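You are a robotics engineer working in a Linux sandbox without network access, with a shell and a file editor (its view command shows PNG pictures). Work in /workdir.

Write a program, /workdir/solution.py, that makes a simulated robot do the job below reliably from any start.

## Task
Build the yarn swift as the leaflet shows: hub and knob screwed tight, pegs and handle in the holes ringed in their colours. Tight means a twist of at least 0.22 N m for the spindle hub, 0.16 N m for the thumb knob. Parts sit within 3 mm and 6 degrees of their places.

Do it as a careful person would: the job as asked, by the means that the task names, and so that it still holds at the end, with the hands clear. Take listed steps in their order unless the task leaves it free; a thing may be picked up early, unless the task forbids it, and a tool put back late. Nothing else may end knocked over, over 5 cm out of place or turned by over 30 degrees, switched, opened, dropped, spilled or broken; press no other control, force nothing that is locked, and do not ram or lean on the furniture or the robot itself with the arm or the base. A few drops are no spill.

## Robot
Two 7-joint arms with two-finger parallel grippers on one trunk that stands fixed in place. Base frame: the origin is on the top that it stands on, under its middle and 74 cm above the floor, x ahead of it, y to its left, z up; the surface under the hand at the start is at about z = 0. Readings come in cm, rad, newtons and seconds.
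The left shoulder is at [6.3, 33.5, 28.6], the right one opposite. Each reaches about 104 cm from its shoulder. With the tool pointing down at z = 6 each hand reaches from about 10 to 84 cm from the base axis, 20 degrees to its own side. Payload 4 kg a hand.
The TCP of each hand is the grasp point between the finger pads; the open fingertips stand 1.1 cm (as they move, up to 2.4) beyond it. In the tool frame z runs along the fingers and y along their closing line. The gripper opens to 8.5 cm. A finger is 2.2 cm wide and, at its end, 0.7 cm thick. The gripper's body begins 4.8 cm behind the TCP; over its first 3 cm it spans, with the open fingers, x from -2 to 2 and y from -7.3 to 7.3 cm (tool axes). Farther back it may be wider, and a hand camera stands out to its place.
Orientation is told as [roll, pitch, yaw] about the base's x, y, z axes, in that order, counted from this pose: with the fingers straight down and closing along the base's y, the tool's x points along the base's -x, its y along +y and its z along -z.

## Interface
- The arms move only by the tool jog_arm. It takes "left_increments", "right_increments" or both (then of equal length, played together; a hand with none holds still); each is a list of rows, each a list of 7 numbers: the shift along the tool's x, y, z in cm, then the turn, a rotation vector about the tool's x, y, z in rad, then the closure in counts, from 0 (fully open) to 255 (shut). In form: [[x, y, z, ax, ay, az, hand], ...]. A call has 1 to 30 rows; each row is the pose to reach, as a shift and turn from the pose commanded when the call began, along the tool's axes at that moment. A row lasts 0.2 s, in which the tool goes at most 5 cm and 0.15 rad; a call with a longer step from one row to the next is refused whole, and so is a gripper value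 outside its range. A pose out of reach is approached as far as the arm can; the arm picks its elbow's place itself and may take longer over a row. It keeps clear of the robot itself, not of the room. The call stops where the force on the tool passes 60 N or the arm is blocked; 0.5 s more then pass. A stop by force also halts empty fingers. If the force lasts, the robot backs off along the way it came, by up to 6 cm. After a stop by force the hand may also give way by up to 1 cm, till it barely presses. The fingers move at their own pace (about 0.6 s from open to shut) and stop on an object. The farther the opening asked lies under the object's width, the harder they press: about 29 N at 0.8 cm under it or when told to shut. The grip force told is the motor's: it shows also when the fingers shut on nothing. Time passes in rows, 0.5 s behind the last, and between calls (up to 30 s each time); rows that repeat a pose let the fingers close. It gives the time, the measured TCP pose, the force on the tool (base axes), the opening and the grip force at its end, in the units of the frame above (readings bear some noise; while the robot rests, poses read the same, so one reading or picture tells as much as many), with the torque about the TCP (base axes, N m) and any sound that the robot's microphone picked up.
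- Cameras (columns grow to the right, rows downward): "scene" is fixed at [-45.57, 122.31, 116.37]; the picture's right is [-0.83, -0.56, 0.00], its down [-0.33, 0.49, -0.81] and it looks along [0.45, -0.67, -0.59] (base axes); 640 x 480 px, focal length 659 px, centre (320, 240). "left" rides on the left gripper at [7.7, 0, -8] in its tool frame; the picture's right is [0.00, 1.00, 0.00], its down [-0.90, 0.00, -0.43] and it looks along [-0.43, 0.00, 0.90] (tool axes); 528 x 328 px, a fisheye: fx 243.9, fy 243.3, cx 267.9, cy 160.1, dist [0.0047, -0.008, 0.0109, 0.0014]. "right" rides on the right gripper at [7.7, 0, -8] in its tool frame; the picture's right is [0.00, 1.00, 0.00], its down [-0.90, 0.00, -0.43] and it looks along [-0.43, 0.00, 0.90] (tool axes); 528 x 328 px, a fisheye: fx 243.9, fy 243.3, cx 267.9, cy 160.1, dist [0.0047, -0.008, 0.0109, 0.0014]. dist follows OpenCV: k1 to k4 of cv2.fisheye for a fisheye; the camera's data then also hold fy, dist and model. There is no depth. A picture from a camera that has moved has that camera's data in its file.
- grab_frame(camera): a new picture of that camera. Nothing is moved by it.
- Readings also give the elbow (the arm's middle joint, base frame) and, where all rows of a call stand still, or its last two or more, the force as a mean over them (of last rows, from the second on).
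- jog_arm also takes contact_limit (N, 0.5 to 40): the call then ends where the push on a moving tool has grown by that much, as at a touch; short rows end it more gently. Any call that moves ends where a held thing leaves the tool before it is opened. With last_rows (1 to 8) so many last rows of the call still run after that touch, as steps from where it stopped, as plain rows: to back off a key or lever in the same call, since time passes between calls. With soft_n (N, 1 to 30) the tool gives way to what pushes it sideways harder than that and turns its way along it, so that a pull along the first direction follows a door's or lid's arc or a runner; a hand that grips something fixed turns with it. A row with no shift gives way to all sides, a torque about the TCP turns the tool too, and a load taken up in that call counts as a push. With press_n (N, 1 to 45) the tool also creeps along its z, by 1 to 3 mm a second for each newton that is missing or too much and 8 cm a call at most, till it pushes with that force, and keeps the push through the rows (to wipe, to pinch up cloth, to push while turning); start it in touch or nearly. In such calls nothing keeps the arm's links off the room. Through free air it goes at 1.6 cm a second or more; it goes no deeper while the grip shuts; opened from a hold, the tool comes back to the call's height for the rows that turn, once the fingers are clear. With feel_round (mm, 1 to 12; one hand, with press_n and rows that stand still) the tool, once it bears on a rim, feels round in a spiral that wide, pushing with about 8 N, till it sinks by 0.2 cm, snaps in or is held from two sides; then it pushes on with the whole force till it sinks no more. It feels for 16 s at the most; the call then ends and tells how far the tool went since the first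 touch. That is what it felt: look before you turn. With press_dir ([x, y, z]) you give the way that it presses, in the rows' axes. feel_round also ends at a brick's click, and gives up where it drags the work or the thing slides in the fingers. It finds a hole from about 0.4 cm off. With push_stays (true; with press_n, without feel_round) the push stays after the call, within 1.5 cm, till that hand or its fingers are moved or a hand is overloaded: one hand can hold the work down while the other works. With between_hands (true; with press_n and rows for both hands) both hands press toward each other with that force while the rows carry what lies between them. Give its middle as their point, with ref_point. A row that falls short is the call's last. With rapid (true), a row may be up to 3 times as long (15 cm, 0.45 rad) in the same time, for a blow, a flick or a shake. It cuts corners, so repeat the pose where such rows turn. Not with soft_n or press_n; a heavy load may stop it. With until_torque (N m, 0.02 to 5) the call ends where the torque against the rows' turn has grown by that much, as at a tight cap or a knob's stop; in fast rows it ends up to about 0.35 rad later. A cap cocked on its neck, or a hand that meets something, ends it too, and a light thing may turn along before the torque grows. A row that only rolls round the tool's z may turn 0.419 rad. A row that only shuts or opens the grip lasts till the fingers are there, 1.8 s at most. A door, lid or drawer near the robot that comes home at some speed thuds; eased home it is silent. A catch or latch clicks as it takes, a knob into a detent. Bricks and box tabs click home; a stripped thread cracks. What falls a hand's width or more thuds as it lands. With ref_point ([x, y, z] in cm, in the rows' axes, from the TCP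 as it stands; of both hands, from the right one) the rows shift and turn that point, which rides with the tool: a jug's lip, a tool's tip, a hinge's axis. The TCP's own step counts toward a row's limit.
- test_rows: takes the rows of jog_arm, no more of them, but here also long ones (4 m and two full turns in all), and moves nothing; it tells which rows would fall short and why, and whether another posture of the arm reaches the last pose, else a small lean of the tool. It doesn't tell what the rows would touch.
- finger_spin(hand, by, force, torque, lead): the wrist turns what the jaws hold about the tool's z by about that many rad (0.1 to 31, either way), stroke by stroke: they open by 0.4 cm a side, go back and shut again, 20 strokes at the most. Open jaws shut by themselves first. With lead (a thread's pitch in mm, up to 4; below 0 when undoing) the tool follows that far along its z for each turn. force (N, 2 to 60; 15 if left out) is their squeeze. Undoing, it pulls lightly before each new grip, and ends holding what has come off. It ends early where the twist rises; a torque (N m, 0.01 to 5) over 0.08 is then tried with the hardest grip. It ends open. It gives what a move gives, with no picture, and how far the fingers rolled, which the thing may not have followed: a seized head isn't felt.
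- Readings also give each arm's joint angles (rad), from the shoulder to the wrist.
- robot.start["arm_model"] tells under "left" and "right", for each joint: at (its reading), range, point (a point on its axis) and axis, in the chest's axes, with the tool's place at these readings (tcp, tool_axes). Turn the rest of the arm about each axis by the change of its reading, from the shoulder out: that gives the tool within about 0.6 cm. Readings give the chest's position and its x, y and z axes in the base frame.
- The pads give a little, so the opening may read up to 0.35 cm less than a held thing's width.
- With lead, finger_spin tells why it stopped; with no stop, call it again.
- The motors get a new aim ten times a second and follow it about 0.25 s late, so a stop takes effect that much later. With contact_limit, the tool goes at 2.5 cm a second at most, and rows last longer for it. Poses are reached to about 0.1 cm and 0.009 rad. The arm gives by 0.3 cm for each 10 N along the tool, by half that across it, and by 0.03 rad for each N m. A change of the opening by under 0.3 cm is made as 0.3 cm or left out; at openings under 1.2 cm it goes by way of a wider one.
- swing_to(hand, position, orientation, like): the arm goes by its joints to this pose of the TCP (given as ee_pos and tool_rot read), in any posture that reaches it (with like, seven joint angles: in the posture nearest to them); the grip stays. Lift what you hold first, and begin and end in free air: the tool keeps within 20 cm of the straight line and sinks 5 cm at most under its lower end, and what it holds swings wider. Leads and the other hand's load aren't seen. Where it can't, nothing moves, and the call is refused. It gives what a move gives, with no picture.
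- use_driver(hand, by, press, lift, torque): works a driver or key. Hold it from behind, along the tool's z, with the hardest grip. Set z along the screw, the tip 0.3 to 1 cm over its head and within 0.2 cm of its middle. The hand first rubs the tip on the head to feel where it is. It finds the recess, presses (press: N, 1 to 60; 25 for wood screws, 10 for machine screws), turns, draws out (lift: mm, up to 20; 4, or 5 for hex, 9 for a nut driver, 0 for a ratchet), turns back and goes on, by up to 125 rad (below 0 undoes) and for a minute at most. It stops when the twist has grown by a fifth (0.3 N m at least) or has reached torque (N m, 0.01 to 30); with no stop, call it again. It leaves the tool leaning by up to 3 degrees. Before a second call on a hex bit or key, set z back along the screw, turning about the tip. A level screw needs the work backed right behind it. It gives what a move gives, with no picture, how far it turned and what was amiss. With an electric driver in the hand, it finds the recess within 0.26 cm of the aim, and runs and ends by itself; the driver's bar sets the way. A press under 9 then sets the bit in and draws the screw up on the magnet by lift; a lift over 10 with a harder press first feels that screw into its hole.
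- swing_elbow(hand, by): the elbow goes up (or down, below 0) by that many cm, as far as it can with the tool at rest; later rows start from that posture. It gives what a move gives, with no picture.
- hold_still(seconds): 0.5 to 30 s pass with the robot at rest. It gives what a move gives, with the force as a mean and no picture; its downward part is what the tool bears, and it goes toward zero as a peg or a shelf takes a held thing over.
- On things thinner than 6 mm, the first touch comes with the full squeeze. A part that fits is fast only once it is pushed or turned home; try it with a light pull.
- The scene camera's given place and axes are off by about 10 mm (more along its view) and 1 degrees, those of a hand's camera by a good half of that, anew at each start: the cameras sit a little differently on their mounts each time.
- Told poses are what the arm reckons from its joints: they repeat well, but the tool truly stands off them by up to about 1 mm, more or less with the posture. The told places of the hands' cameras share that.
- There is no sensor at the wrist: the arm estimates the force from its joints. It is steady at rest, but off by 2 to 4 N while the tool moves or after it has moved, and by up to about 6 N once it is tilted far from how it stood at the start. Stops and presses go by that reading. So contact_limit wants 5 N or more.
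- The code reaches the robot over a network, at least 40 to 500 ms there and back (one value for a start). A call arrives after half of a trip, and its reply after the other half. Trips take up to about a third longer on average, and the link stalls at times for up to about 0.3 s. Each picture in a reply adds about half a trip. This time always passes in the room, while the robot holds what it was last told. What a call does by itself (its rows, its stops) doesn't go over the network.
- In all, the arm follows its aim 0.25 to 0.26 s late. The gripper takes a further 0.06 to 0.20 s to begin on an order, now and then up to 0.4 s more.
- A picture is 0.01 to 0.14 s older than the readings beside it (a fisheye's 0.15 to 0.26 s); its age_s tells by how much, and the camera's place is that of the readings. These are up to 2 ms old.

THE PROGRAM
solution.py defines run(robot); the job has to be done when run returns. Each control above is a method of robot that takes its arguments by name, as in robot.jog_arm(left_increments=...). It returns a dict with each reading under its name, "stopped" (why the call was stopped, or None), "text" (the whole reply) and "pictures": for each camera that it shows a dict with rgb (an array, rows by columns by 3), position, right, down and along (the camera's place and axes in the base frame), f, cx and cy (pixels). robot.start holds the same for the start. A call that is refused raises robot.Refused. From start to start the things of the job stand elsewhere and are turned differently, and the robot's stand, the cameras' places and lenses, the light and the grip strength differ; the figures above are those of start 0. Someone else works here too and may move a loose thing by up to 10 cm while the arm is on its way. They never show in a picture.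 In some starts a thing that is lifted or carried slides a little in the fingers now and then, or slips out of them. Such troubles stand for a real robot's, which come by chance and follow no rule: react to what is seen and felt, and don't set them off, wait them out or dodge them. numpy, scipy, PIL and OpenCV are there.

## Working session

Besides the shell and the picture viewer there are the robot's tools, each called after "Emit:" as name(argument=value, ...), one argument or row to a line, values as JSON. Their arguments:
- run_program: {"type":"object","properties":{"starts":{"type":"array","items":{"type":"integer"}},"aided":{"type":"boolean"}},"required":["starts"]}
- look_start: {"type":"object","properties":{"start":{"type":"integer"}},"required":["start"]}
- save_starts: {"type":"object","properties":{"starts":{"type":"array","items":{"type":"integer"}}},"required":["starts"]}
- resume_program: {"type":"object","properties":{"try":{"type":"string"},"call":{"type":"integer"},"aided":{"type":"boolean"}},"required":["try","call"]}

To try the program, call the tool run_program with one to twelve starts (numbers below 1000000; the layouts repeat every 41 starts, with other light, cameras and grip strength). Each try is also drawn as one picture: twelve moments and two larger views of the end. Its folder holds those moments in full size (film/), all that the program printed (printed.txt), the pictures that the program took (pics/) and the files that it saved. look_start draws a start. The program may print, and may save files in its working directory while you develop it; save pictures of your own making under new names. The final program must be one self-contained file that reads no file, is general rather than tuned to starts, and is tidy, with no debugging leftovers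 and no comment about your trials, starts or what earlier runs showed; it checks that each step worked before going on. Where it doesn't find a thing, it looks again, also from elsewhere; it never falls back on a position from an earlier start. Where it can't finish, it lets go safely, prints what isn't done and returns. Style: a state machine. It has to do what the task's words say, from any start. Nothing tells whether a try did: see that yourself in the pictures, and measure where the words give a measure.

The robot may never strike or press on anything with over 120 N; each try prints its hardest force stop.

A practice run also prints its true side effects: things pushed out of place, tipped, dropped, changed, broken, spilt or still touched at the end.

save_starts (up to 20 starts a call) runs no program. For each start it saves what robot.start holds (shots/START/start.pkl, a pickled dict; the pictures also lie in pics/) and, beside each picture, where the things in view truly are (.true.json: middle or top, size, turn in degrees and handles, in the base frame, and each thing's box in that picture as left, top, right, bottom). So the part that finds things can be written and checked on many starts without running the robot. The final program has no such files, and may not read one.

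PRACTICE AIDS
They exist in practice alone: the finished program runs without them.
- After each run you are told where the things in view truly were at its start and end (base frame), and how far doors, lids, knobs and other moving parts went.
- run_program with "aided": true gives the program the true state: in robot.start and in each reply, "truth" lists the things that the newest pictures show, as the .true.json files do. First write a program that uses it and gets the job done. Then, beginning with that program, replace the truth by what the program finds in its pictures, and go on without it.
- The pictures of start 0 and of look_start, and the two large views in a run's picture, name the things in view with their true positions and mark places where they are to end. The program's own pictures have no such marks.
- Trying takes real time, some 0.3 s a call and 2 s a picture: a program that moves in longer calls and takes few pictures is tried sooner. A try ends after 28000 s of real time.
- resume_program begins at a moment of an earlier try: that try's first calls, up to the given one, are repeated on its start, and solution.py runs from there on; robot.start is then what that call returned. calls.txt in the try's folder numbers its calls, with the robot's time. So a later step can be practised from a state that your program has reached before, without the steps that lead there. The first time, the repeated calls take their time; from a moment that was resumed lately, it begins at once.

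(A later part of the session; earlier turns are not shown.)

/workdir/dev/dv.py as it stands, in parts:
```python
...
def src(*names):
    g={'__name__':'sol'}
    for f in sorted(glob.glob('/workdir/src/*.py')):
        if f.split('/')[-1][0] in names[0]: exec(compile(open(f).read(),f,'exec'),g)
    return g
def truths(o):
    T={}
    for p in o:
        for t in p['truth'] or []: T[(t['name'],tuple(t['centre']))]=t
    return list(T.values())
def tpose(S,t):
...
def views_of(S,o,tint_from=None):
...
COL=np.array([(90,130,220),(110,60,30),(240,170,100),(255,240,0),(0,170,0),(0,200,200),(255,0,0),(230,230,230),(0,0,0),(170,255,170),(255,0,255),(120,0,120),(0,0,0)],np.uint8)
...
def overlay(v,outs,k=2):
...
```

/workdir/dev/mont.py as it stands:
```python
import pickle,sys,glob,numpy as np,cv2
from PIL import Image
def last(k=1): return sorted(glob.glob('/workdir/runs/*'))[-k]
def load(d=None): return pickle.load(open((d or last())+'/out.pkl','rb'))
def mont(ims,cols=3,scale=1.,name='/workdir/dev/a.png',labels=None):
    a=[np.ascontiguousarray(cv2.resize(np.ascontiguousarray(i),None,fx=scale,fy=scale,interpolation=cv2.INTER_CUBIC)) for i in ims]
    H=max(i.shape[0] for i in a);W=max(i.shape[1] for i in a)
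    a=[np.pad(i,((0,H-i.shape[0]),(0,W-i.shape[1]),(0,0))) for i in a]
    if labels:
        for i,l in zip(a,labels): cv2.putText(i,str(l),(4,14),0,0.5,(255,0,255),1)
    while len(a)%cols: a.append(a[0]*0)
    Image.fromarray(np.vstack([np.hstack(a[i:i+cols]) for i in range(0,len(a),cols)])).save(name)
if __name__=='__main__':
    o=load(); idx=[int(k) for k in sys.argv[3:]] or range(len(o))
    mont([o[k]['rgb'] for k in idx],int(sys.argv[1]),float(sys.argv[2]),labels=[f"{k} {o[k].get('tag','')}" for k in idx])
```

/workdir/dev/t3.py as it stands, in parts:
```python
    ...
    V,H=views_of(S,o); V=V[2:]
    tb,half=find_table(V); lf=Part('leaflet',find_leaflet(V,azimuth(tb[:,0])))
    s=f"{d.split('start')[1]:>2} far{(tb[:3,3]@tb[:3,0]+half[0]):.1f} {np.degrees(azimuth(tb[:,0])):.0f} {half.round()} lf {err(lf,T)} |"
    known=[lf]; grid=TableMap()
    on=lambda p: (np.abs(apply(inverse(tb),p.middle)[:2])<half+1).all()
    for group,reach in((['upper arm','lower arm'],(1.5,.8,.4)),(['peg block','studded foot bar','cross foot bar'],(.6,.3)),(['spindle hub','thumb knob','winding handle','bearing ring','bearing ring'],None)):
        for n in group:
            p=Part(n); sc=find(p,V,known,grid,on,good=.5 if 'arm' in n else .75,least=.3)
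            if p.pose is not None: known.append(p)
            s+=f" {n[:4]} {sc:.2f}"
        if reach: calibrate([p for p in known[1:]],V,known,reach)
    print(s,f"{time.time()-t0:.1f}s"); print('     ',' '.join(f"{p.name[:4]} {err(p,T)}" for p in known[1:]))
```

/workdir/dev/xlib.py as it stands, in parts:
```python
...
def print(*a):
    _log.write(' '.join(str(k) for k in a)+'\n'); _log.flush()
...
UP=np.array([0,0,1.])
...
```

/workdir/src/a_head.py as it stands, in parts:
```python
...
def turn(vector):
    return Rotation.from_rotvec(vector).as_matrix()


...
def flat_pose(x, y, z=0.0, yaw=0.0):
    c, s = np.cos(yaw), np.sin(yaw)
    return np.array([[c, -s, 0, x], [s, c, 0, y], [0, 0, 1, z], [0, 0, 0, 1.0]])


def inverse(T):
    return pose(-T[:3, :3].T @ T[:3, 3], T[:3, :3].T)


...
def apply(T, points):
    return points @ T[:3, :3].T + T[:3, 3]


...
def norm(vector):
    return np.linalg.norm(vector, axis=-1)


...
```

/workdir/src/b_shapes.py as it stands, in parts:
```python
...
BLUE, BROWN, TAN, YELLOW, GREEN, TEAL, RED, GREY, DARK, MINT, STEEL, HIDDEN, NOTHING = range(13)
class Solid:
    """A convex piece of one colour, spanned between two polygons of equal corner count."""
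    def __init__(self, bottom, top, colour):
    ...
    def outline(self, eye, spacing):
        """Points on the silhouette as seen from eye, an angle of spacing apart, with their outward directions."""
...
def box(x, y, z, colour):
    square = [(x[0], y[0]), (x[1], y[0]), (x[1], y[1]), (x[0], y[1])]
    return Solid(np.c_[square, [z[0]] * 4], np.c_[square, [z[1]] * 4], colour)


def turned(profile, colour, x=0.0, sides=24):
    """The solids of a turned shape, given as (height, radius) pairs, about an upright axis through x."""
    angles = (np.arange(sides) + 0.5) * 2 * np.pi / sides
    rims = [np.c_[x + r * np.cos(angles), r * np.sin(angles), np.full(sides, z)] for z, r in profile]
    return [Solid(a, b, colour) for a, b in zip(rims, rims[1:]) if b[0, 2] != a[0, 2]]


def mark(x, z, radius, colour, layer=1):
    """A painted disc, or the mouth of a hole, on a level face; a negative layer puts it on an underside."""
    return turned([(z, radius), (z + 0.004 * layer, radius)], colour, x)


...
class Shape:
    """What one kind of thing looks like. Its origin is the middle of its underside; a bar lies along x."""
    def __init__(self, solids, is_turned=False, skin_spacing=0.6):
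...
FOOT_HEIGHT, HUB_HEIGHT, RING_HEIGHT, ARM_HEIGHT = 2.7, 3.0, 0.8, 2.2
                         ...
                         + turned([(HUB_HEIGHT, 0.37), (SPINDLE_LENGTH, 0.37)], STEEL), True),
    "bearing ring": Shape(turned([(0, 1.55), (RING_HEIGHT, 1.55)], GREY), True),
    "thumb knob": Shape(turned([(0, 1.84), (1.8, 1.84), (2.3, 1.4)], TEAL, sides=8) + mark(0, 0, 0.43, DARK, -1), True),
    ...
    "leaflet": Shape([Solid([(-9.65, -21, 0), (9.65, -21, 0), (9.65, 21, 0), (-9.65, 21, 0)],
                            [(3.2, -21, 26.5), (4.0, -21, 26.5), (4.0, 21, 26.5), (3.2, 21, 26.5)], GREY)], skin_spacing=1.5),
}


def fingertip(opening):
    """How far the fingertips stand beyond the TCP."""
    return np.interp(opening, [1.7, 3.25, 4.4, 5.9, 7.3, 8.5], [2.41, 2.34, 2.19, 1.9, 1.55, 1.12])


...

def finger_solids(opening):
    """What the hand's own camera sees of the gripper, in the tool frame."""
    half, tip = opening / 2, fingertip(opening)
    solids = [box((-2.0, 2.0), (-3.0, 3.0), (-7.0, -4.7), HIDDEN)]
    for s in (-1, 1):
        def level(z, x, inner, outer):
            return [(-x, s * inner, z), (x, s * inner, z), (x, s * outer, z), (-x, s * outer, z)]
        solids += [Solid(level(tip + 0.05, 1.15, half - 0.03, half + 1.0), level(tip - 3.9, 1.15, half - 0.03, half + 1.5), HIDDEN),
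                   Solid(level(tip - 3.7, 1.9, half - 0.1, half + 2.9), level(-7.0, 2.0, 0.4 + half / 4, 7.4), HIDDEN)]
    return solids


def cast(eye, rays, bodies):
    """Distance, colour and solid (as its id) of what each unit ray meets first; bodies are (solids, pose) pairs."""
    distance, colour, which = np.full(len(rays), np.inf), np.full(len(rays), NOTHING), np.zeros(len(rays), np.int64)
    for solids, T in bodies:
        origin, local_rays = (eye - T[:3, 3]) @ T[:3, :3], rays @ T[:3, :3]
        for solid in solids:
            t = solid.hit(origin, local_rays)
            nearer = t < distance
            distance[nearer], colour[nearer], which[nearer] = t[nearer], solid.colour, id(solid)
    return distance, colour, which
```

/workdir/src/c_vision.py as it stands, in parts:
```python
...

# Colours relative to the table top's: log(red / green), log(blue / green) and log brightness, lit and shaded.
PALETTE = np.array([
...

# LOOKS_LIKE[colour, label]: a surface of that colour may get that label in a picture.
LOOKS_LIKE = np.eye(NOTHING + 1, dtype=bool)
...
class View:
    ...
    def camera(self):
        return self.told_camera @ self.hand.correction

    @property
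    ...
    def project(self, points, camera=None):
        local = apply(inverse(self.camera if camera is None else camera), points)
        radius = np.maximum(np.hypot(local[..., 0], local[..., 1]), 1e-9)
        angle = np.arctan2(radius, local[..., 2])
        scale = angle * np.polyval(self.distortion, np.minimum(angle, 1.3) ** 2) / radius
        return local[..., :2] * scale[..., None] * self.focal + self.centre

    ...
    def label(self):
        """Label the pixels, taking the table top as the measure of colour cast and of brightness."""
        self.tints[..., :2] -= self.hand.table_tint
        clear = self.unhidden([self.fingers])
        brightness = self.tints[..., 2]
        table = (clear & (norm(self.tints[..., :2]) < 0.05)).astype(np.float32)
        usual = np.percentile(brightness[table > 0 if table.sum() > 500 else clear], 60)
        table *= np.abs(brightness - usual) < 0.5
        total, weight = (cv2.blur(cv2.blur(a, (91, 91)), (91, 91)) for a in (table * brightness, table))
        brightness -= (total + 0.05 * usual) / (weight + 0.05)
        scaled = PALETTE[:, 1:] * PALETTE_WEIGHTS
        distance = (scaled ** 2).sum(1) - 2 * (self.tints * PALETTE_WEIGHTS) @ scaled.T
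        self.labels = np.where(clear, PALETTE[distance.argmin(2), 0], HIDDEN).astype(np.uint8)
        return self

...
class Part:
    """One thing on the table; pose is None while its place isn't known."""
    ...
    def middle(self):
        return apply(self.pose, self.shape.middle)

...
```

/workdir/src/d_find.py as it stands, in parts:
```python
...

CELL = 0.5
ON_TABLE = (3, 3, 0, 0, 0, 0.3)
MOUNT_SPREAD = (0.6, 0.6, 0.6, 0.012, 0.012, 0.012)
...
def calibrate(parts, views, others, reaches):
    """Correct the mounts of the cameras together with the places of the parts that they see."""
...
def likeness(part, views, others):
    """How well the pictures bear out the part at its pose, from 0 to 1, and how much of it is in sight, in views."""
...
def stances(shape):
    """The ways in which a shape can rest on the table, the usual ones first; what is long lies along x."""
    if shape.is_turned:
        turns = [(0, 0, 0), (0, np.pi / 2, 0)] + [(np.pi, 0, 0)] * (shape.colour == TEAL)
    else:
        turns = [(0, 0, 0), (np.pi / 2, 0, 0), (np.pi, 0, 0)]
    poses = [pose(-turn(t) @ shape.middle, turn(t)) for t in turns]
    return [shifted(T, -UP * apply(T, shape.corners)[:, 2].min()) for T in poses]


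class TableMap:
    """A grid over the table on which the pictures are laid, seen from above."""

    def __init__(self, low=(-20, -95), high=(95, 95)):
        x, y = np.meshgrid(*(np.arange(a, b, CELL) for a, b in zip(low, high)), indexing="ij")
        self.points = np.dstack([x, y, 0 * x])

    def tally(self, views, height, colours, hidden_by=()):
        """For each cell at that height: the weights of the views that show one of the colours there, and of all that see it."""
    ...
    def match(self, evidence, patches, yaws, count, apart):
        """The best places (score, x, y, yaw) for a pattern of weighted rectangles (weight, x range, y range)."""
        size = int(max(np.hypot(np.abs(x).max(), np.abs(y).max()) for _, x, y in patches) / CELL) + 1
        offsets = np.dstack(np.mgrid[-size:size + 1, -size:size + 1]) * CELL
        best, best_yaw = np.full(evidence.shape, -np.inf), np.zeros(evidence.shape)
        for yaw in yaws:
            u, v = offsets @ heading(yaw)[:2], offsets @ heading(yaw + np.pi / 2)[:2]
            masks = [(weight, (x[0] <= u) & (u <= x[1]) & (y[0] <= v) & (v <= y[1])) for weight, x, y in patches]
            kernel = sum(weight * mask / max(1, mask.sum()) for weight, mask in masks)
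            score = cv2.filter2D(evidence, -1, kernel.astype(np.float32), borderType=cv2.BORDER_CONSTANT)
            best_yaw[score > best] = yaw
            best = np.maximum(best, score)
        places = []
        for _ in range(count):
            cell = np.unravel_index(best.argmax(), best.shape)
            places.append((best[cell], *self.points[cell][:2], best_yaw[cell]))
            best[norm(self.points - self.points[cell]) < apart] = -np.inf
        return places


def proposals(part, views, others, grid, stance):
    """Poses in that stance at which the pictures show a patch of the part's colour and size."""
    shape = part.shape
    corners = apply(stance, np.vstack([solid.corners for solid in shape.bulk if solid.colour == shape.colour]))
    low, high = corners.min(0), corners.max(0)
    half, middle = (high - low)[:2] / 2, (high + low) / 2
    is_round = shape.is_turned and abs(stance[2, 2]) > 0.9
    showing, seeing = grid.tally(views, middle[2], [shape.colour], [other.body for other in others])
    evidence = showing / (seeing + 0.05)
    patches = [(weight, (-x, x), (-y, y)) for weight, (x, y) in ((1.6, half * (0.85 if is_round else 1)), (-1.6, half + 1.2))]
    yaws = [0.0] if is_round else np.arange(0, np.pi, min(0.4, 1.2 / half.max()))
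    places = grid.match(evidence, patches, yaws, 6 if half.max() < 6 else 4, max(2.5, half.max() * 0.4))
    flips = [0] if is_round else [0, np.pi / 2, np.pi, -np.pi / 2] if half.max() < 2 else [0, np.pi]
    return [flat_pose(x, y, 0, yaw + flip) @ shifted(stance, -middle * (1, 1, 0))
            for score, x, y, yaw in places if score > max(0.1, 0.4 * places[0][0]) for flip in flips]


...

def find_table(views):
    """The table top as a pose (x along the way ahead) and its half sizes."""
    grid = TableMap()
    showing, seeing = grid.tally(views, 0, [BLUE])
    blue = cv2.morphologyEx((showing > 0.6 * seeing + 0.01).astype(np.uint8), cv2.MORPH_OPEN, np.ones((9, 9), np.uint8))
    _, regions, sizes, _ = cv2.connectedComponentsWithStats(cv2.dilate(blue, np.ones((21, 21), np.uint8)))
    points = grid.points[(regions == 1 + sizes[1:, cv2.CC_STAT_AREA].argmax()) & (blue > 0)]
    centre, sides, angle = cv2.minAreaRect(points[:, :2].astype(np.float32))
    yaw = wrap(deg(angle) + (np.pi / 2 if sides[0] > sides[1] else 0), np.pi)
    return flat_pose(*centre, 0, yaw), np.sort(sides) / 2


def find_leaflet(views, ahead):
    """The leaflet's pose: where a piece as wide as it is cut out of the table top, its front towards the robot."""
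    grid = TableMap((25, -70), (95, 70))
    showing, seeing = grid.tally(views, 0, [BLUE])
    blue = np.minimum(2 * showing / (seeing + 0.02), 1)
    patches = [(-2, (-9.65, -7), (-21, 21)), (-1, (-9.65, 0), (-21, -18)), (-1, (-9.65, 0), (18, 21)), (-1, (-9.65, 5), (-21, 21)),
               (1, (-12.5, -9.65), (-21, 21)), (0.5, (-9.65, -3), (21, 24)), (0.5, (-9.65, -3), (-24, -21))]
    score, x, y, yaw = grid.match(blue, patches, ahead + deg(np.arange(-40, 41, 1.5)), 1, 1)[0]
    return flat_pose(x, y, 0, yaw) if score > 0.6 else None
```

View /workdir/dev/a.png

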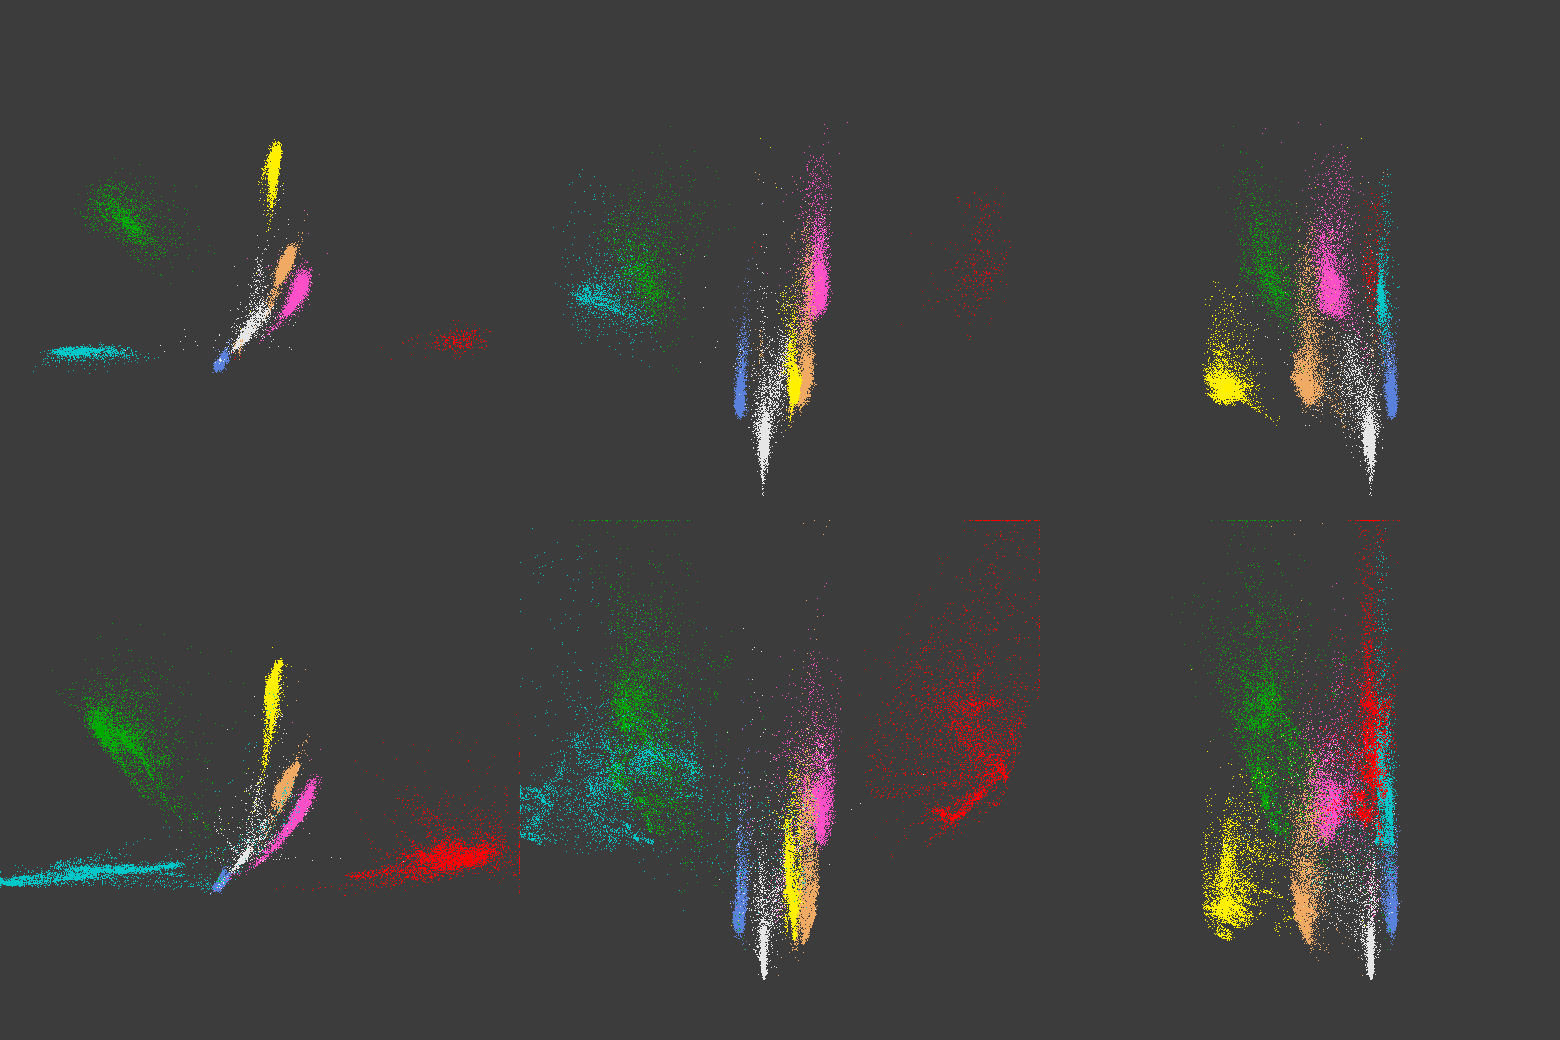

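```bash
cd /workdir; python3 - <<'E'
s=open('src/c_vision.py').read()
a=s.index("# Colours relative"); b=s.index("# LOOKS_LIKE")
s=s[:a]+'''# Each colour's tint (log red/green, log blue/green) runs from a washed-out to a full one, and its log brightness
# lies in a range; all are counted from the table top's.
PALETTE = {
    BLUE: ((-0.02, 0.02), (0.01, -0.01), (-1.1, 0.4)),
    GREY: ((0.085, -0.07), (0.14, -0.14), (-0.7, 1.0)),
    DARK: ((0.06, -0.03), (0.16, -0.12), (-9.0, -0.95)),
    MINT: ((0.02, -0.17), (0.04, -0.24), (-0.2, 1.0)),
    BROWN: ((0.24, -0.14), (0.43, -0.37), (-9.0, -0.35)),
    TAN: ((0.25, -0.31), (0.35, -0.49), (-1.1, 0.4)),
    YELLOW: ((0.215, -0.53), (0.28, -0.9), (-1.5, 0.4)),
    GREEN: ((-0.2, -0.32), (-0.6, -0.68), (-9.0, -0.3)),
    TEAL: ((-0.35, -0.05), (-1.0, -0.02), (-9.0, -0.3)),
    RED: ((0.6, -0.03), (1.3, -0.15), (-9.0, -0.3)),
}

'''+s[b:]
a=s.index("        scaled = PALETTE"); b=s.index("        return self\n")
s=s[:a]+'''        distances = []
        for pale, full, levels in PALETTE.values():
            (da, db), a, b = np.subtract(full, pale).tolist(), self.tints[..., 0] - pale[0], self.tints[..., 1] - pale[1]
            share = np.clip((a * da + b * db) / (da * da + db * db), 0, 1)
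            distances.append((a - share * da) ** 2 + (b - share * db) ** 2 + (0.2 * (brightness - np.clip(brightness, *levels))) ** 2)
        self.labels = np.where(clear, np.array(list(PALETTE))[np.argmin(distances, 0)], HIDDEN).astype(np.uint8)
'''+s[b:]
open('src/c_vision.py','w').write(s)
s=open('src/d_find.py').read()
s=s.replace('''    else:
        turns = [(0, 0, 0), (np.pi / 2, 0, 0), (np.pi, 0, 0)]''','''    else:
        turns = [(0, 0, 0)] + [(np.pi / 2, 0, 0), (np.pi, 0, 0)] * (shape is not SHAPES["peg block"])''')
s=s.replace("grid.tally(views, middle[2], [shape.colour], [other","grid.tally(views, middle[2], [shape.colour] + [GREEN] * (shape.colour == BROWN), [other")
s=s.replace('''    blue = cv2.morphologyEx((showing > 0.6 * seeing + 0.01).astype(np.uint8), cv2.MORPH_OPEN, np.ones((9, 9), np.uint8))''','''    blue = cv2.morphologyEx((showing > 0.6 * seeing + 0.08).astype(np.uint8), cv2.MORPH_OPEN, np.ones((9, 9), np.uint8))''')
open('src/d_find.py','w').write(s)
E
cd dev; python3 t3.py 11 24
```

```text
    upper arm 1.0 [ 41.672 -29.566   1.1  ] 12.0 0.65 0.51 3.9
    upper arm 1.0 [ 41.546 -29.593   1.1  ] -168.0 0.65 0.49 4.2
    upper arm 1.0 [ 33.777 -31.271   1.1  ] 12.0 0.58 0.38 4.1
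    lower arm 1.0 [13.824 42.964  1.1  ] 179.0 0.42 0.31 5.0
    lower arm 1.0 [13.851 42.962  1.1  ] -1.0 0.43 0.31 5.0
    lower arm 1.0 [22.574 41.697  1.1  ] 179.0 0.35 0.17 4.6
    lower arm 0.0 [22.307 42.13   1.5  ] -2.0 0.38 0.2 4.9
    lower arm 0.0 [21.881 42.123  1.5  ] 178.0 0.36 0.2 4.5
    lower arm 0.0 [29.634 41.584  1.5  ] -4.0 0.34 0.22 4.1
    lower arm -1.0 [13.843 42.87   1.1  ] 178.0 0.39 0.34 5.0
    lower arm -1.0 [13.922 42.911  1.1  ] -1.0 0.39 0.33 5.0
    lower arm -1.0 [22.346 41.87   1.1  ] -1.0 0.31 0.16 4.9
    peg block 1.0 [33.391 28.3    1.2  ] 20.0 0.64 0.54 5.0
    peg block 1.0 [33.402 28.281  1.2  ] -160.0 0.64 0.54 5.0
    peg block 1.0 [22.604  6.133  1.2  ] -35.0 0.53 0.28 4.4
    studded foot bar 1.0 [21.341  7.17   2.05 ] -35.0 0.71 0.77 4.6
    studded foot bar 1.0 [21.359  7.16   2.05 ] 145.0 0.7 0.75 4.6
    studded foot bar 1.0 [25.774  4.035  2.05 ] 145.0 0.51 0.48 4.3
    studded foot bar 0.0 [21.844  7.834  1.8  ] 145.0 0.68 0.67 4.5
    studded foot bar 0.0 [21.046  6.678  1.8  ] -35.0 0.68 0.69 4.5
    studded foot bar 0.0 [25.651  5.081  1.8  ] 145.0 0.51 0.51 4.5
    studded foot bar -1.0 [21.682  7.179  2.05 ] 144.0 0.74 0.52 4.5
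    studded foot bar -1.0 [21.734  7.144  2.05 ] -36.0 0.73 0.5 4.5
    studded foot bar -1.0 [16.414 10.993  2.05 ] 144.0 0.51 0.31 4.8
    cross foot bar 1.0 [ 26.378 -11.916   1.35 ] 11.0 0.51 0.44 5.0
    cross foot bar 1.0 [ 26.382 -11.918   1.35 ] -169.0 0.51 0.45 5.0
    cross foot bar 1.0 [ 37.083 -10.014   1.35 ] -172.0 0.2 0.24 5.0
    cross foot bar 0.0 [ 28.077 -12.27    1.8  ] 11.0 0.42 0.28 5.0
    cross foot bar 0.0 [ 22.968 -13.241   1.8  ] 11.0 0.32 0.27 5.0
    cross foot bar 0.0 [ 27.393 -12.393   1.8  ] -169.0 0.33 0.24 5.0
    cross foot bar -1.0 [ 26.4   -11.907   1.35 ] -169.0 0.54 0.49 5.0
    cross foot bar -1.0 [ 26.382 -11.924   1.35 ] 11.0 0.53 0.48 5.0
    cross foot bar -1.0 [ 23.184 -12.607   1.35 ] 10.0 0.36 0.29 5.0
    spindle hub 1.0 [15.668 27.71   4.   ] 6.0 0.71 0.53 5.0
    spindle hub 0.0 [16.477 30.063  1.775] 76.0 0.85 0.8 5.0
    spindle hub 0.0 [13.376 28.433  1.775] 162.0 0.65 0.54 5.0
    spindle hub 0.0 [18.254 26.619  1.775] -23.0 0.64 0.51 5.0
    thumb knob 1.0 [  4.423 -15.197   1.15 ] 4.0 0.89 0.98 5.0
    winding handle 1.0 [ 43.84  -13.919   2.65 ] 1.0 0.88 1.0 5.0
    winding handle 1.0 [-12.    73.5    2.65] 0.0 0.2 0.0 1.0
    winding handle 1.0 [-13.5   78.     2.65] 0.0 0.18 0.0 1.0
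    bearing ring 1.0 [47.475 52.327  0.4  ] -0.0 0.89 0.97 2.0
    bearing ring 1.0 [19.  56.5  0.4] 0.0 0.57 0.0 0.5
    bearing ring 1.0 [ 2.016 -3.05   0.4  ] 2.0 0.61 0.43 3.0
    bearing ring 1.0 [19.  56.5  0.4] 0.0 0.57 0.0 0.5
    bearing ring 1.0 [ 2.016 -3.05   0.4  ] 2.0 0.61 0.43 3.0
    bearing ring 1.0 [73.935 53.948  0.4  ] -0.0 0.36 0.35 1.0
    bearing ring 0.0 [52.423 37.175  1.537] -179.0 0.79 0.8 2.0
    bearing ring 0.0 [52.403 37.18   1.537] 0.0 0.75 0.7 2.0
    bearing ring 0.0 [51.98  26.865  1.537] -178.0 0.79 0.88 3.0
11 far73.0 0 [43. 62.] lf 0.92 | uppe 0.65 lowe 0.49 peg  0.66 stud 0.77 cros 0.57 spin 0.85 thum 0.89 wind 0.88 bear 0.89 bear 0.79 5.4s
      uppe 0.15 lowe 0.16 peg  40.32/9 stud 25.80/-55 cros 19.94/46 spin 0.18 thum 0.10 wind 0.19 bear 0.15 bear 25.93 STANCE
    upper arm 1.0 [28.375  0.052  1.1  ] 3.0 0.65 0.3 4.8
    upper arm 1.0 [27.949  0.003  1.1  ] -177.0 0.62 0.33 4.5
    upper arm 1.0 [20.034 -0.399  1.1  ] -177.0 0.52 0.31 3.7
    lower arm 1.0 [42.342 47.159  1.1  ] -0.0 0.78 0.72 2.6
    lower arm 1.0 [42.394 47.174  1.1  ] 180.0 0.77 0.73 2.6
    lower arm 1.0 [50.74 47.16  1.1 ] 0.0 0.65 0.65 2.3
    peg block 1.0 [43.548 28.776  1.2  ] -119.0 0.52 0.21 4.0
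    peg block 1.0 [43.538 28.773  1.2  ] 61.0 0.51 0.18 4.0
    peg block 1.0 [45.31  32.012  1.2  ] 61.0 0.47 0.16 3.5
    studded foot bar 1.0 [22.756 10.988  2.05 ] 173.0 0.97 0.96 5.0
    studded foot bar 1.0 [22.764 10.986  2.05 ] -7.0 0.96 0.95 5.0
    studded foot bar 1.0 [27.989 10.351  2.05 ] 173.0 0.51 0.55 5.0
    cross foot bar 1.0 [ 36.367 -18.22    1.35 ] 171.0 0.44 0.38 4.9
    cross foot bar 1.0 [ 36.358 -18.219   1.35 ] -9.0 0.44 0.38 4.9
    cross foot bar 1.0 [ 41.127 -19.037   1.35 ] 170.0 0.31 0.24 4.4
    cross foot bar 0.0 [ 33.426 -18.579   1.8  ] -10.0 0.35 0.26 5.0
    cross foot bar 0.0 [ 33.782 -18.629   1.8  ] 170.0 0.3 0.23 5.0
    cross foot bar 0.0 [ 29.79  -17.984   1.8  ] -9.0 0.3 0.26 5.0
    cross foot bar -1.0 [ 36.367 -18.225   1.35 ] 171.0 0.44 0.38 4.9
    cross foot bar -1.0 [ 36.361 -18.235   1.35 ] -9.0 0.44 0.38 4.9
    cross foot bar -1.0 [ 30.092 -17.141   1.35 ] -10.0 0.38 0.37 5.0
    spindle hub 1.0 [13.197 52.675  4.   ] -2.0 0.69 0.68 2.9
    spindle hub 0.0 [11.189 53.165  1.775] 163.0 0.68 0.58 3.4
    spindle hub 0.0 [13.938 55.093  1.775] 77.0 0.68 0.62 2.7
    spindle hub 0.0 [15.949 51.436  1.775] -22.0 0.68 0.65 3.4
    thumb knob 1.0 [43.678 10.914  1.15 ] 0.0 0.89 0.98 5.0
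    winding handle 1.0 [ 18.694 -15.464   2.65 ] 1.0 0.88 0.99 5.0
    winding handle 1.0 [-7.   71.    2.65] 0.0 0.3 0.0 1.0
    winding handle 1.0 [-13.    78.     2.65] 0.0 0.27 0.0 1.0
    bearing ring 1.0 [34.402 62.824  0.4  ] -1.0 0.88 0.94 2.0
    bearing ring 1.0 [23.955 25.138  0.4  ] 10.0 0.9 1.0 5.0
    bearing ring 1.0 [80.  88.   0.4] 0.0 0.49 0.0 0.6
    bearing ring 1.0 [34.402 62.824  0.4  ] -1.0 0.88 0.94 2.0
    bearing ring 1.0 [80.  88.   0.4] 0.0 0.49 0.0 0.6
    bearing ring 1.0 [ 7.609 30.36   0.4  ] -2.0 0.53 0.5 5.0
24 far77.5 -1 [50. 67.] lf 1.08/2 | uppe 0.65 lowe 0.78 peg  0.54 stud 0.97 cros 0.50 spin 0.73 thum 0.89 wind 0.88 bear 0.90 bear 0.88 3.8s
      uppe 0.12 lowe 0.17 peg  47.42/70 stud 0.11 cros 48.96/-70 spin 3.63/13 STANCE thum 0.12 wind 0.16 bear 0.15 bear 0.25
```

```bash
cd /workdir/dev; cat > t5.py <<'E'
from dv import *
S=src('abcd'); globals().update({k:v for k,v in S.items() if not k.startswith('__')})
ims=[]
for d,i in(('017_start11',4),('017_start11',5),('017_start24',4),('017_start24',5)):
    o=load('/workdir/runs/'+d); P=[Part(*tpose(S,t)) for t in truths(o)]; V,H=views_of(S,o)
    calibrate([p for p in P if not p.shape.is_turned and p.name!='leaflet'],V[2:],P,(1.5,.8,.4,.2))
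    v=V[i]; im=cv2.resize(v.rgb.astype(np.uint8),None,fx=1.7,fy=1.7,interpolation=cv2.INTER_CUBIC); im=np.clip(im*1.3,0,255).astype(np.uint8)
    B=[(turned([(0,4.7),(33,4.7)],GREY),flat_pose(6,y)) for y in(33,-33)]+[(turned([(0,5),(8,5)],GREY),np.eye(4)),([box((-14,4),(-4,4),(8,10),GREY)],np.eye(4))]+[p.body for p in P if p.name in('leaflet',)]+[v.fingers]
    for solids,T in B:
        for so in solids:
            for a in ((v.project(apply(T,so.outline(apply(inverse(T),v.eye),.015)[0]))+.5)*1.7).astype(int):
                cv2.circle(im,tuple(map(int,a)),1,(255,0,255),-1)
    ims.append(im)
mont(ims,2,1)
E
python3 t5.py
```

```text
(no output)
```

View /workdir/dev/a.png

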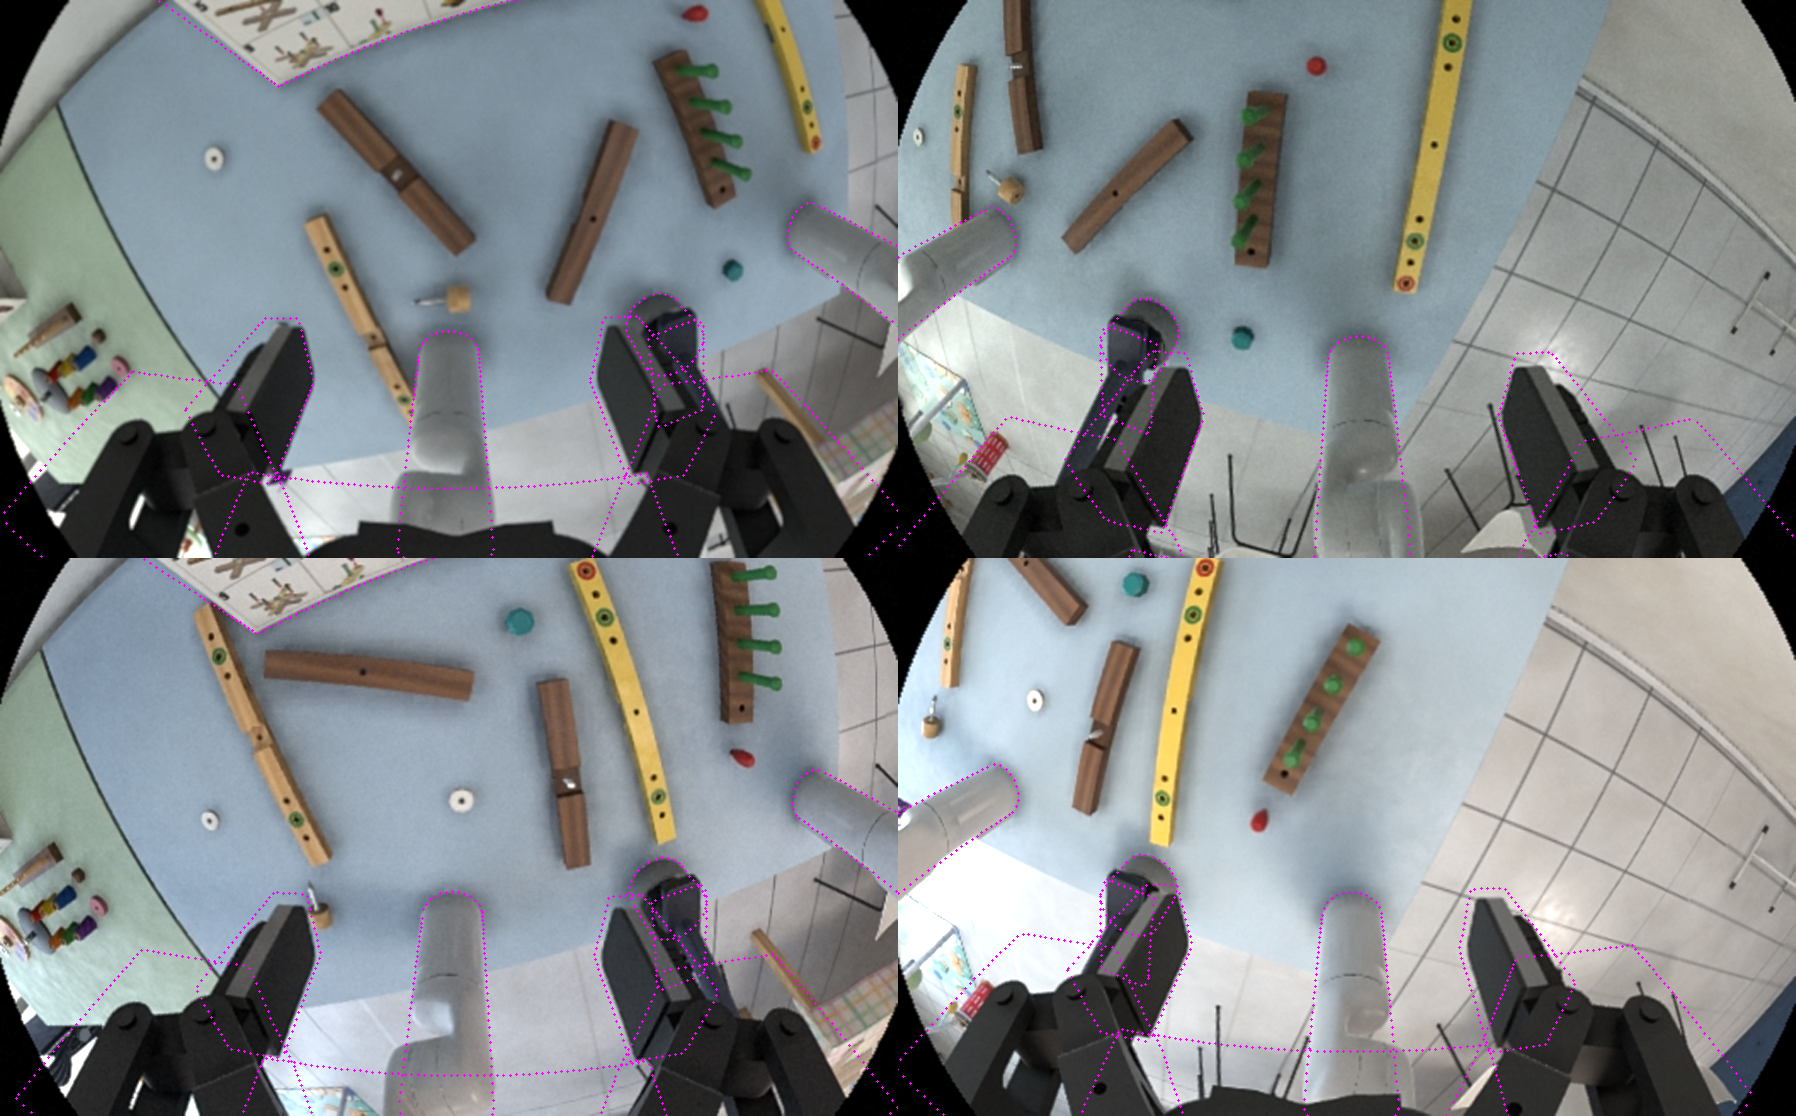

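```bash
cd /workdir; python3 - <<'E'
s=open('src/b_shapes.py').read()
a=s.index("def finger_solids"); b=s.index("def cast(")
s=s[:a]+'''def finger_solids(opening):
    """What the hand's own camera sees of the gripper, in the tool frame."""
    def level(side, x, inner, outer, z):
        return [(-x, side * inner, z), (x, side * inner, z), (x, side * outer, z), (-x, side * outer, z)]

    half, tip = opening / 2, fingertip(opening)
    pieces = [((1.13, half - 0.03, half + 0.9, tip), (1.13, half - 0.03, half + 1.5, tip - 3.9)),
              ((1.95, half - 0.05, half + 1.3, tip - 4.1), (1.95, 0.4 + half / 5, 2.2 + half / 4, -7.2)),
              ((1.3, half + 0.5, half + 2.9, tip - 4.0), (1.3, 3.0, 7.0, -7.0))]
    return [box((-1.6, 1.6), (-3.0, 3.0), (-7.0, -4.8), HIDDEN)] + [
        Solid(level(side, *low), level(side, *high), HIDDEN) for side in (-1, 1) for low, high in pieces]


'''+s[b:]
s=s.replace('''GREY)], skin_spacing=1.5),
''','''GREY)], skin_spacing=1.5),
    "arm base": Shape(turned([(0, 4.7), (22, 4.7), (24, 5.6), (36, 5.6)], GREY, sides=16), True, skin_spacing=1.5),
    "trunk": Shape(turned([(0, 5.2), (8, 5.2)], GREY, sides=16) + [box((-14, 4.5), (-4.5, 4.5), (7.5, 10.5), DARK),
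                                                                   box((-14, 2), (-3, 3), (10.5, 40), DARK)], skin_spacing=1.5),
''')
s=s.replace('''(RING_HEIGHT, 1.55)], GREY), True)''','''(RING_HEIGHT, 1.55)], GREY) + mark(0, RING_HEIGHT, 0.42, DARK)
                          + mark(0, 0, 0.42, DARK, -1), True)''')
open('src/b_shapes.py','w').write(s)

s=open('src/d_find.py').read()
s=s.replace("CELL = 0.5\n","TABLE_HALF = np.array([42.5, 62.5])\n")
s=s.replace('''    def __init__(self, low=(-20, -95), high=(95, 95)):
        x, y = np.meshgrid(*(np.arange(a, b, CELL)''','''    def __init__(self, low=(-20, -95), high=(95, 95), cell=0.5):
        self.cell = cell
        x, y = np.meshgrid(*(np.arange(a, b, cell)''').replace("/ CELL","/ self.cell").replace("* CELL","* self.cell")
s=s.replace('''            best[norm(self.points - self.points[cell]) < apart] = -np.inf''','''            away = (self.points - self.points[cell]) @ turn(UP * best_yaw[cell])
            best[norm(away[..., :2] / apart) < 1] = -np.inf''')
s=s.replace("6 if half.max() < 6 else 4, max(2.5, half.max() * 0.4))","5, np.maximum(2.5, half))")
a=s.index("def find_table"); b=s.index("def find_leaflet")
s=s[:a]+'''def find_table(views):
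    """The pose of the table top, its x pointing at the wall behind it."""
    grid = TableMap((-50, -110), (110, 110), 1.0)
    showing, seeing = grid.tally(views, 0, [BLUE])
    patches = [(weight, (-x, x), (-y, y)) for weight, (x, y) in ((1, TABLE_HALF), (-1, TABLE_HALF + 8))]
    _, x, y, yaw = grid.match((showing - 0.4 * seeing) / (seeing + 0.05), patches, deg(np.arange(-75, 76, 1.5)), 1, 1)[0]
    return flat_pose(x, y, 0, yaw)


'''+s[b:]
open('src/d_find.py','w').write(s)
s=open('dev/t3.py').read()
s=s.replace("tb,half=find_table(V)","tb,half=find_table(V),TABLE_HALF").replace("known=[lf];","known=[Part('arm base',flat_pose(6,33)),Part('arm base',flat_pose(6,-33)),Part('trunk',np.eye(4)),lf];").replace("known[1:]","known[4:]")
s=s.replace("for group,reach in((['upper arm','lower arm'],(1.5,.8,.4)),(['peg block',","for group,reach in((['upper arm','lower arm'],(1.5,.8,.4)),(['upper arm','lower arm','peg block',")
s=s.replace("        for n in group:","        if len(group)==5 and 'upper' in group[0]: known=known[:4]; s=s[:s.index('|')]\n        for n in group:").replace("good=.5 if 'arm' in n else .75","good=.3 if len(group)==2 else .8")
open('dev/t3.py','w').write(s)
E
cd dev; python3 t3.py 24 | grep -v "arm\|ring"; cat > t6.py <<'E'
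from dv import *
S=src('abcd'); globals().update({k:v for k,v in S.items() if not k.startswith('__')})
o=load('/workdir/runs/017_start24'); P=[Part(*tpose(S,t)) for t in truths(o)]; V,H=views_of(S,o); V=V[2:]
outs=calibrate([p for p in P if not p.shape.is_turned and p.name!='leaflet'],V,P,(1.5,.8,.4,.2))
for p in P: print(p.name,likeness(p,V,P),likeness(p,V,[]))
mont([overlay(V[2],outs,3)[:650,300:],cv2.resize(COL[V[2].labels],None,fx=3,fy=3,interpolation=0)[:650,300:]],1,1)
E
python3 t6.py
```

```text
    peg block 1.0 [43.546 28.776  1.2  ] -119.0 0.52 0.21 4.0
    peg block 1.0 [43.537 28.773  1.2  ] 61.0 0.51 0.17 4.0
    peg block 1.0 [48.622 38.044  1.2  ] -118.0 0.49 0.1 2.4
    studded foot bar 1.0 [22.754 10.986  2.05 ] 173.0 0.97 0.96 5.0
    studded foot bar 1.0 [22.763 10.984  2.05 ] -7.0 0.97 0.95 5.0
    studded foot bar 1.0 [ 36.374 -18.209   2.05 ] 171.0 0.42 0.35 4.9
    cross foot bar 1.0 [ 36.368 -18.221   1.35 ] 171.0 0.44 0.38 4.9
    cross foot bar 1.0 [ 36.359 -18.219   1.35 ] -9.0 0.44 0.38 4.9
    cross foot bar 1.0 [ 43.351 -18.689   1.35 ] 175.0 0.25 0.23 4.4
    cross foot bar 0.0 [ 33.427 -18.58    1.8  ] -9.0 0.35 0.26 5.0
    cross foot bar 0.0 [ 35.824 -17.405   1.8  ] 171.0 0.41 0.4 4.9
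    cross foot bar 0.0 [ 36.215 -17.471   1.8  ] -9.0 0.34 0.32 4.9
    cross foot bar -1.0 [ 36.367 -18.226   1.35 ] 171.0 0.44 0.38 4.9
    cross foot bar -1.0 [ 36.362 -18.236   1.35 ] -9.0 0.44 0.38 4.9
    cross foot bar -1.0 [ 25.506 -16.811   1.35 ] -7.0 0.34 0.25 5.0
    spindle hub 1.0 [13.195 52.675  4.   ] -1.0 0.69 0.66 2.9
    spindle hub 0.0 [11.191 53.158  1.775] 164.0 0.68 0.58 3.4
    spindle hub 0.0 [13.909 55.144  1.775] 78.0 0.67 0.61 2.6
    spindle hub 0.0 [15.951 51.432  1.775] -22.0 0.67 0.62 3.4
    thumb knob 1.0 [43.675 10.914  1.15 ] 0.0 0.9 0.99 5.0
    winding handle 1.0 [ 18.692 -15.462   2.65 ] 1.0 0.88 0.99 5.0
    winding handle 1.0 [-7.   71.    2.65] 0.0 0.3 0.0 1.0
    winding handle 1.0 [-7.   74.    2.65] 0.0 0.16 0.0 1.0
24 far77.5 0 [42. 62.] lf 1.08/1  uppe 0.89 lowe 0.94 peg  0.54 stud 0.97 cros 0.50 spin 0.73 thum 0.90 wind 0.88 bear 0.99 bear 0.95 4.6s
      uppe 0.11 lowe 0.19 peg  47.42/70 stud 0.10 cros 48.96/-70 spin 3.64/13 STANCE thum 0.11 wind 0.16 bear 0.14 bear 0.24
studded foot bar (np.float64(0.9706132927481923), np.float64(5.000000001)) (np.float64(0.9706132927481923), np.float64(5.000000001))
cross foot bar (np.float64(0.9837072899580336), np.float64(3.9553974071333884)) (np.float64(0.9837072899580336), np.float64(3.9553974071333884))
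bearing ring (np.float64(0.8146201951648949), np.float64(2.000000001)) (np.float64(0.8146201951648949), np.float64(2.000000001))
bearing ring (np.float64(0.9821025086124837), np.float64(5.000000001)) (np.float64(0.9821025086124837), np.float64(5.000000001))
lower arm (np.float64(0.950561517481454), np.float64(2.556701031927835)) (np.float64(0.950561517481454), np.float64(2.556701031927835))
upper arm (np.float64(0.9800699754607107), np.float64(4.867647059823529)) (np.float64(0.9800699754607107), np.float64(4.867647059823529))
skein peg (np.float64(0.823744527839927), np.float64(4.834680135680134)) (np.float64(0.8046068942181189), np.float64(5.000000001))
skein peg (np.float64(0.8207230540863572), np.float64(4.852861953861953)) (np.float64(0.8046135663613097), np.float64(5.000000001))
skein peg (np.float64(0.8269412133983894), np.float64(4.852861953861953)) (np.float64(0.8105859053511933), np.float64(5.000000001))
skein peg (np.float64(0.7984196892081679), np.float64(4.093602694602693)) (np.float64(0.774752449587975), np.float64(4.240740741740741))
winding handle (np.float64(0.818781854364744), np.float64(5.000000001)) (np.float64(0.818781854364744), np.float64(5.000000001))
spindle hub (np.float64(0.7), np.float64(3.2951612913225805)) (np.float64(0.7), np.float64(3.2951612913225805))
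thumb knob (np.float64(0.85), np.float64(5.000000001)) (np.float64(0.85), np.float64(5.000000001))
peg block (np.float64(0.6859591536164158), np.float64(2.1392588624393127)) (np.float64(0.5278536506721043), np.float64(5.000000001))
leaflet (np.float64(0.4400538735295537), np.float64(2.7653163719407434)) (np.float64(0.4400538735295537), np.float64(2.7653163719407434))
```

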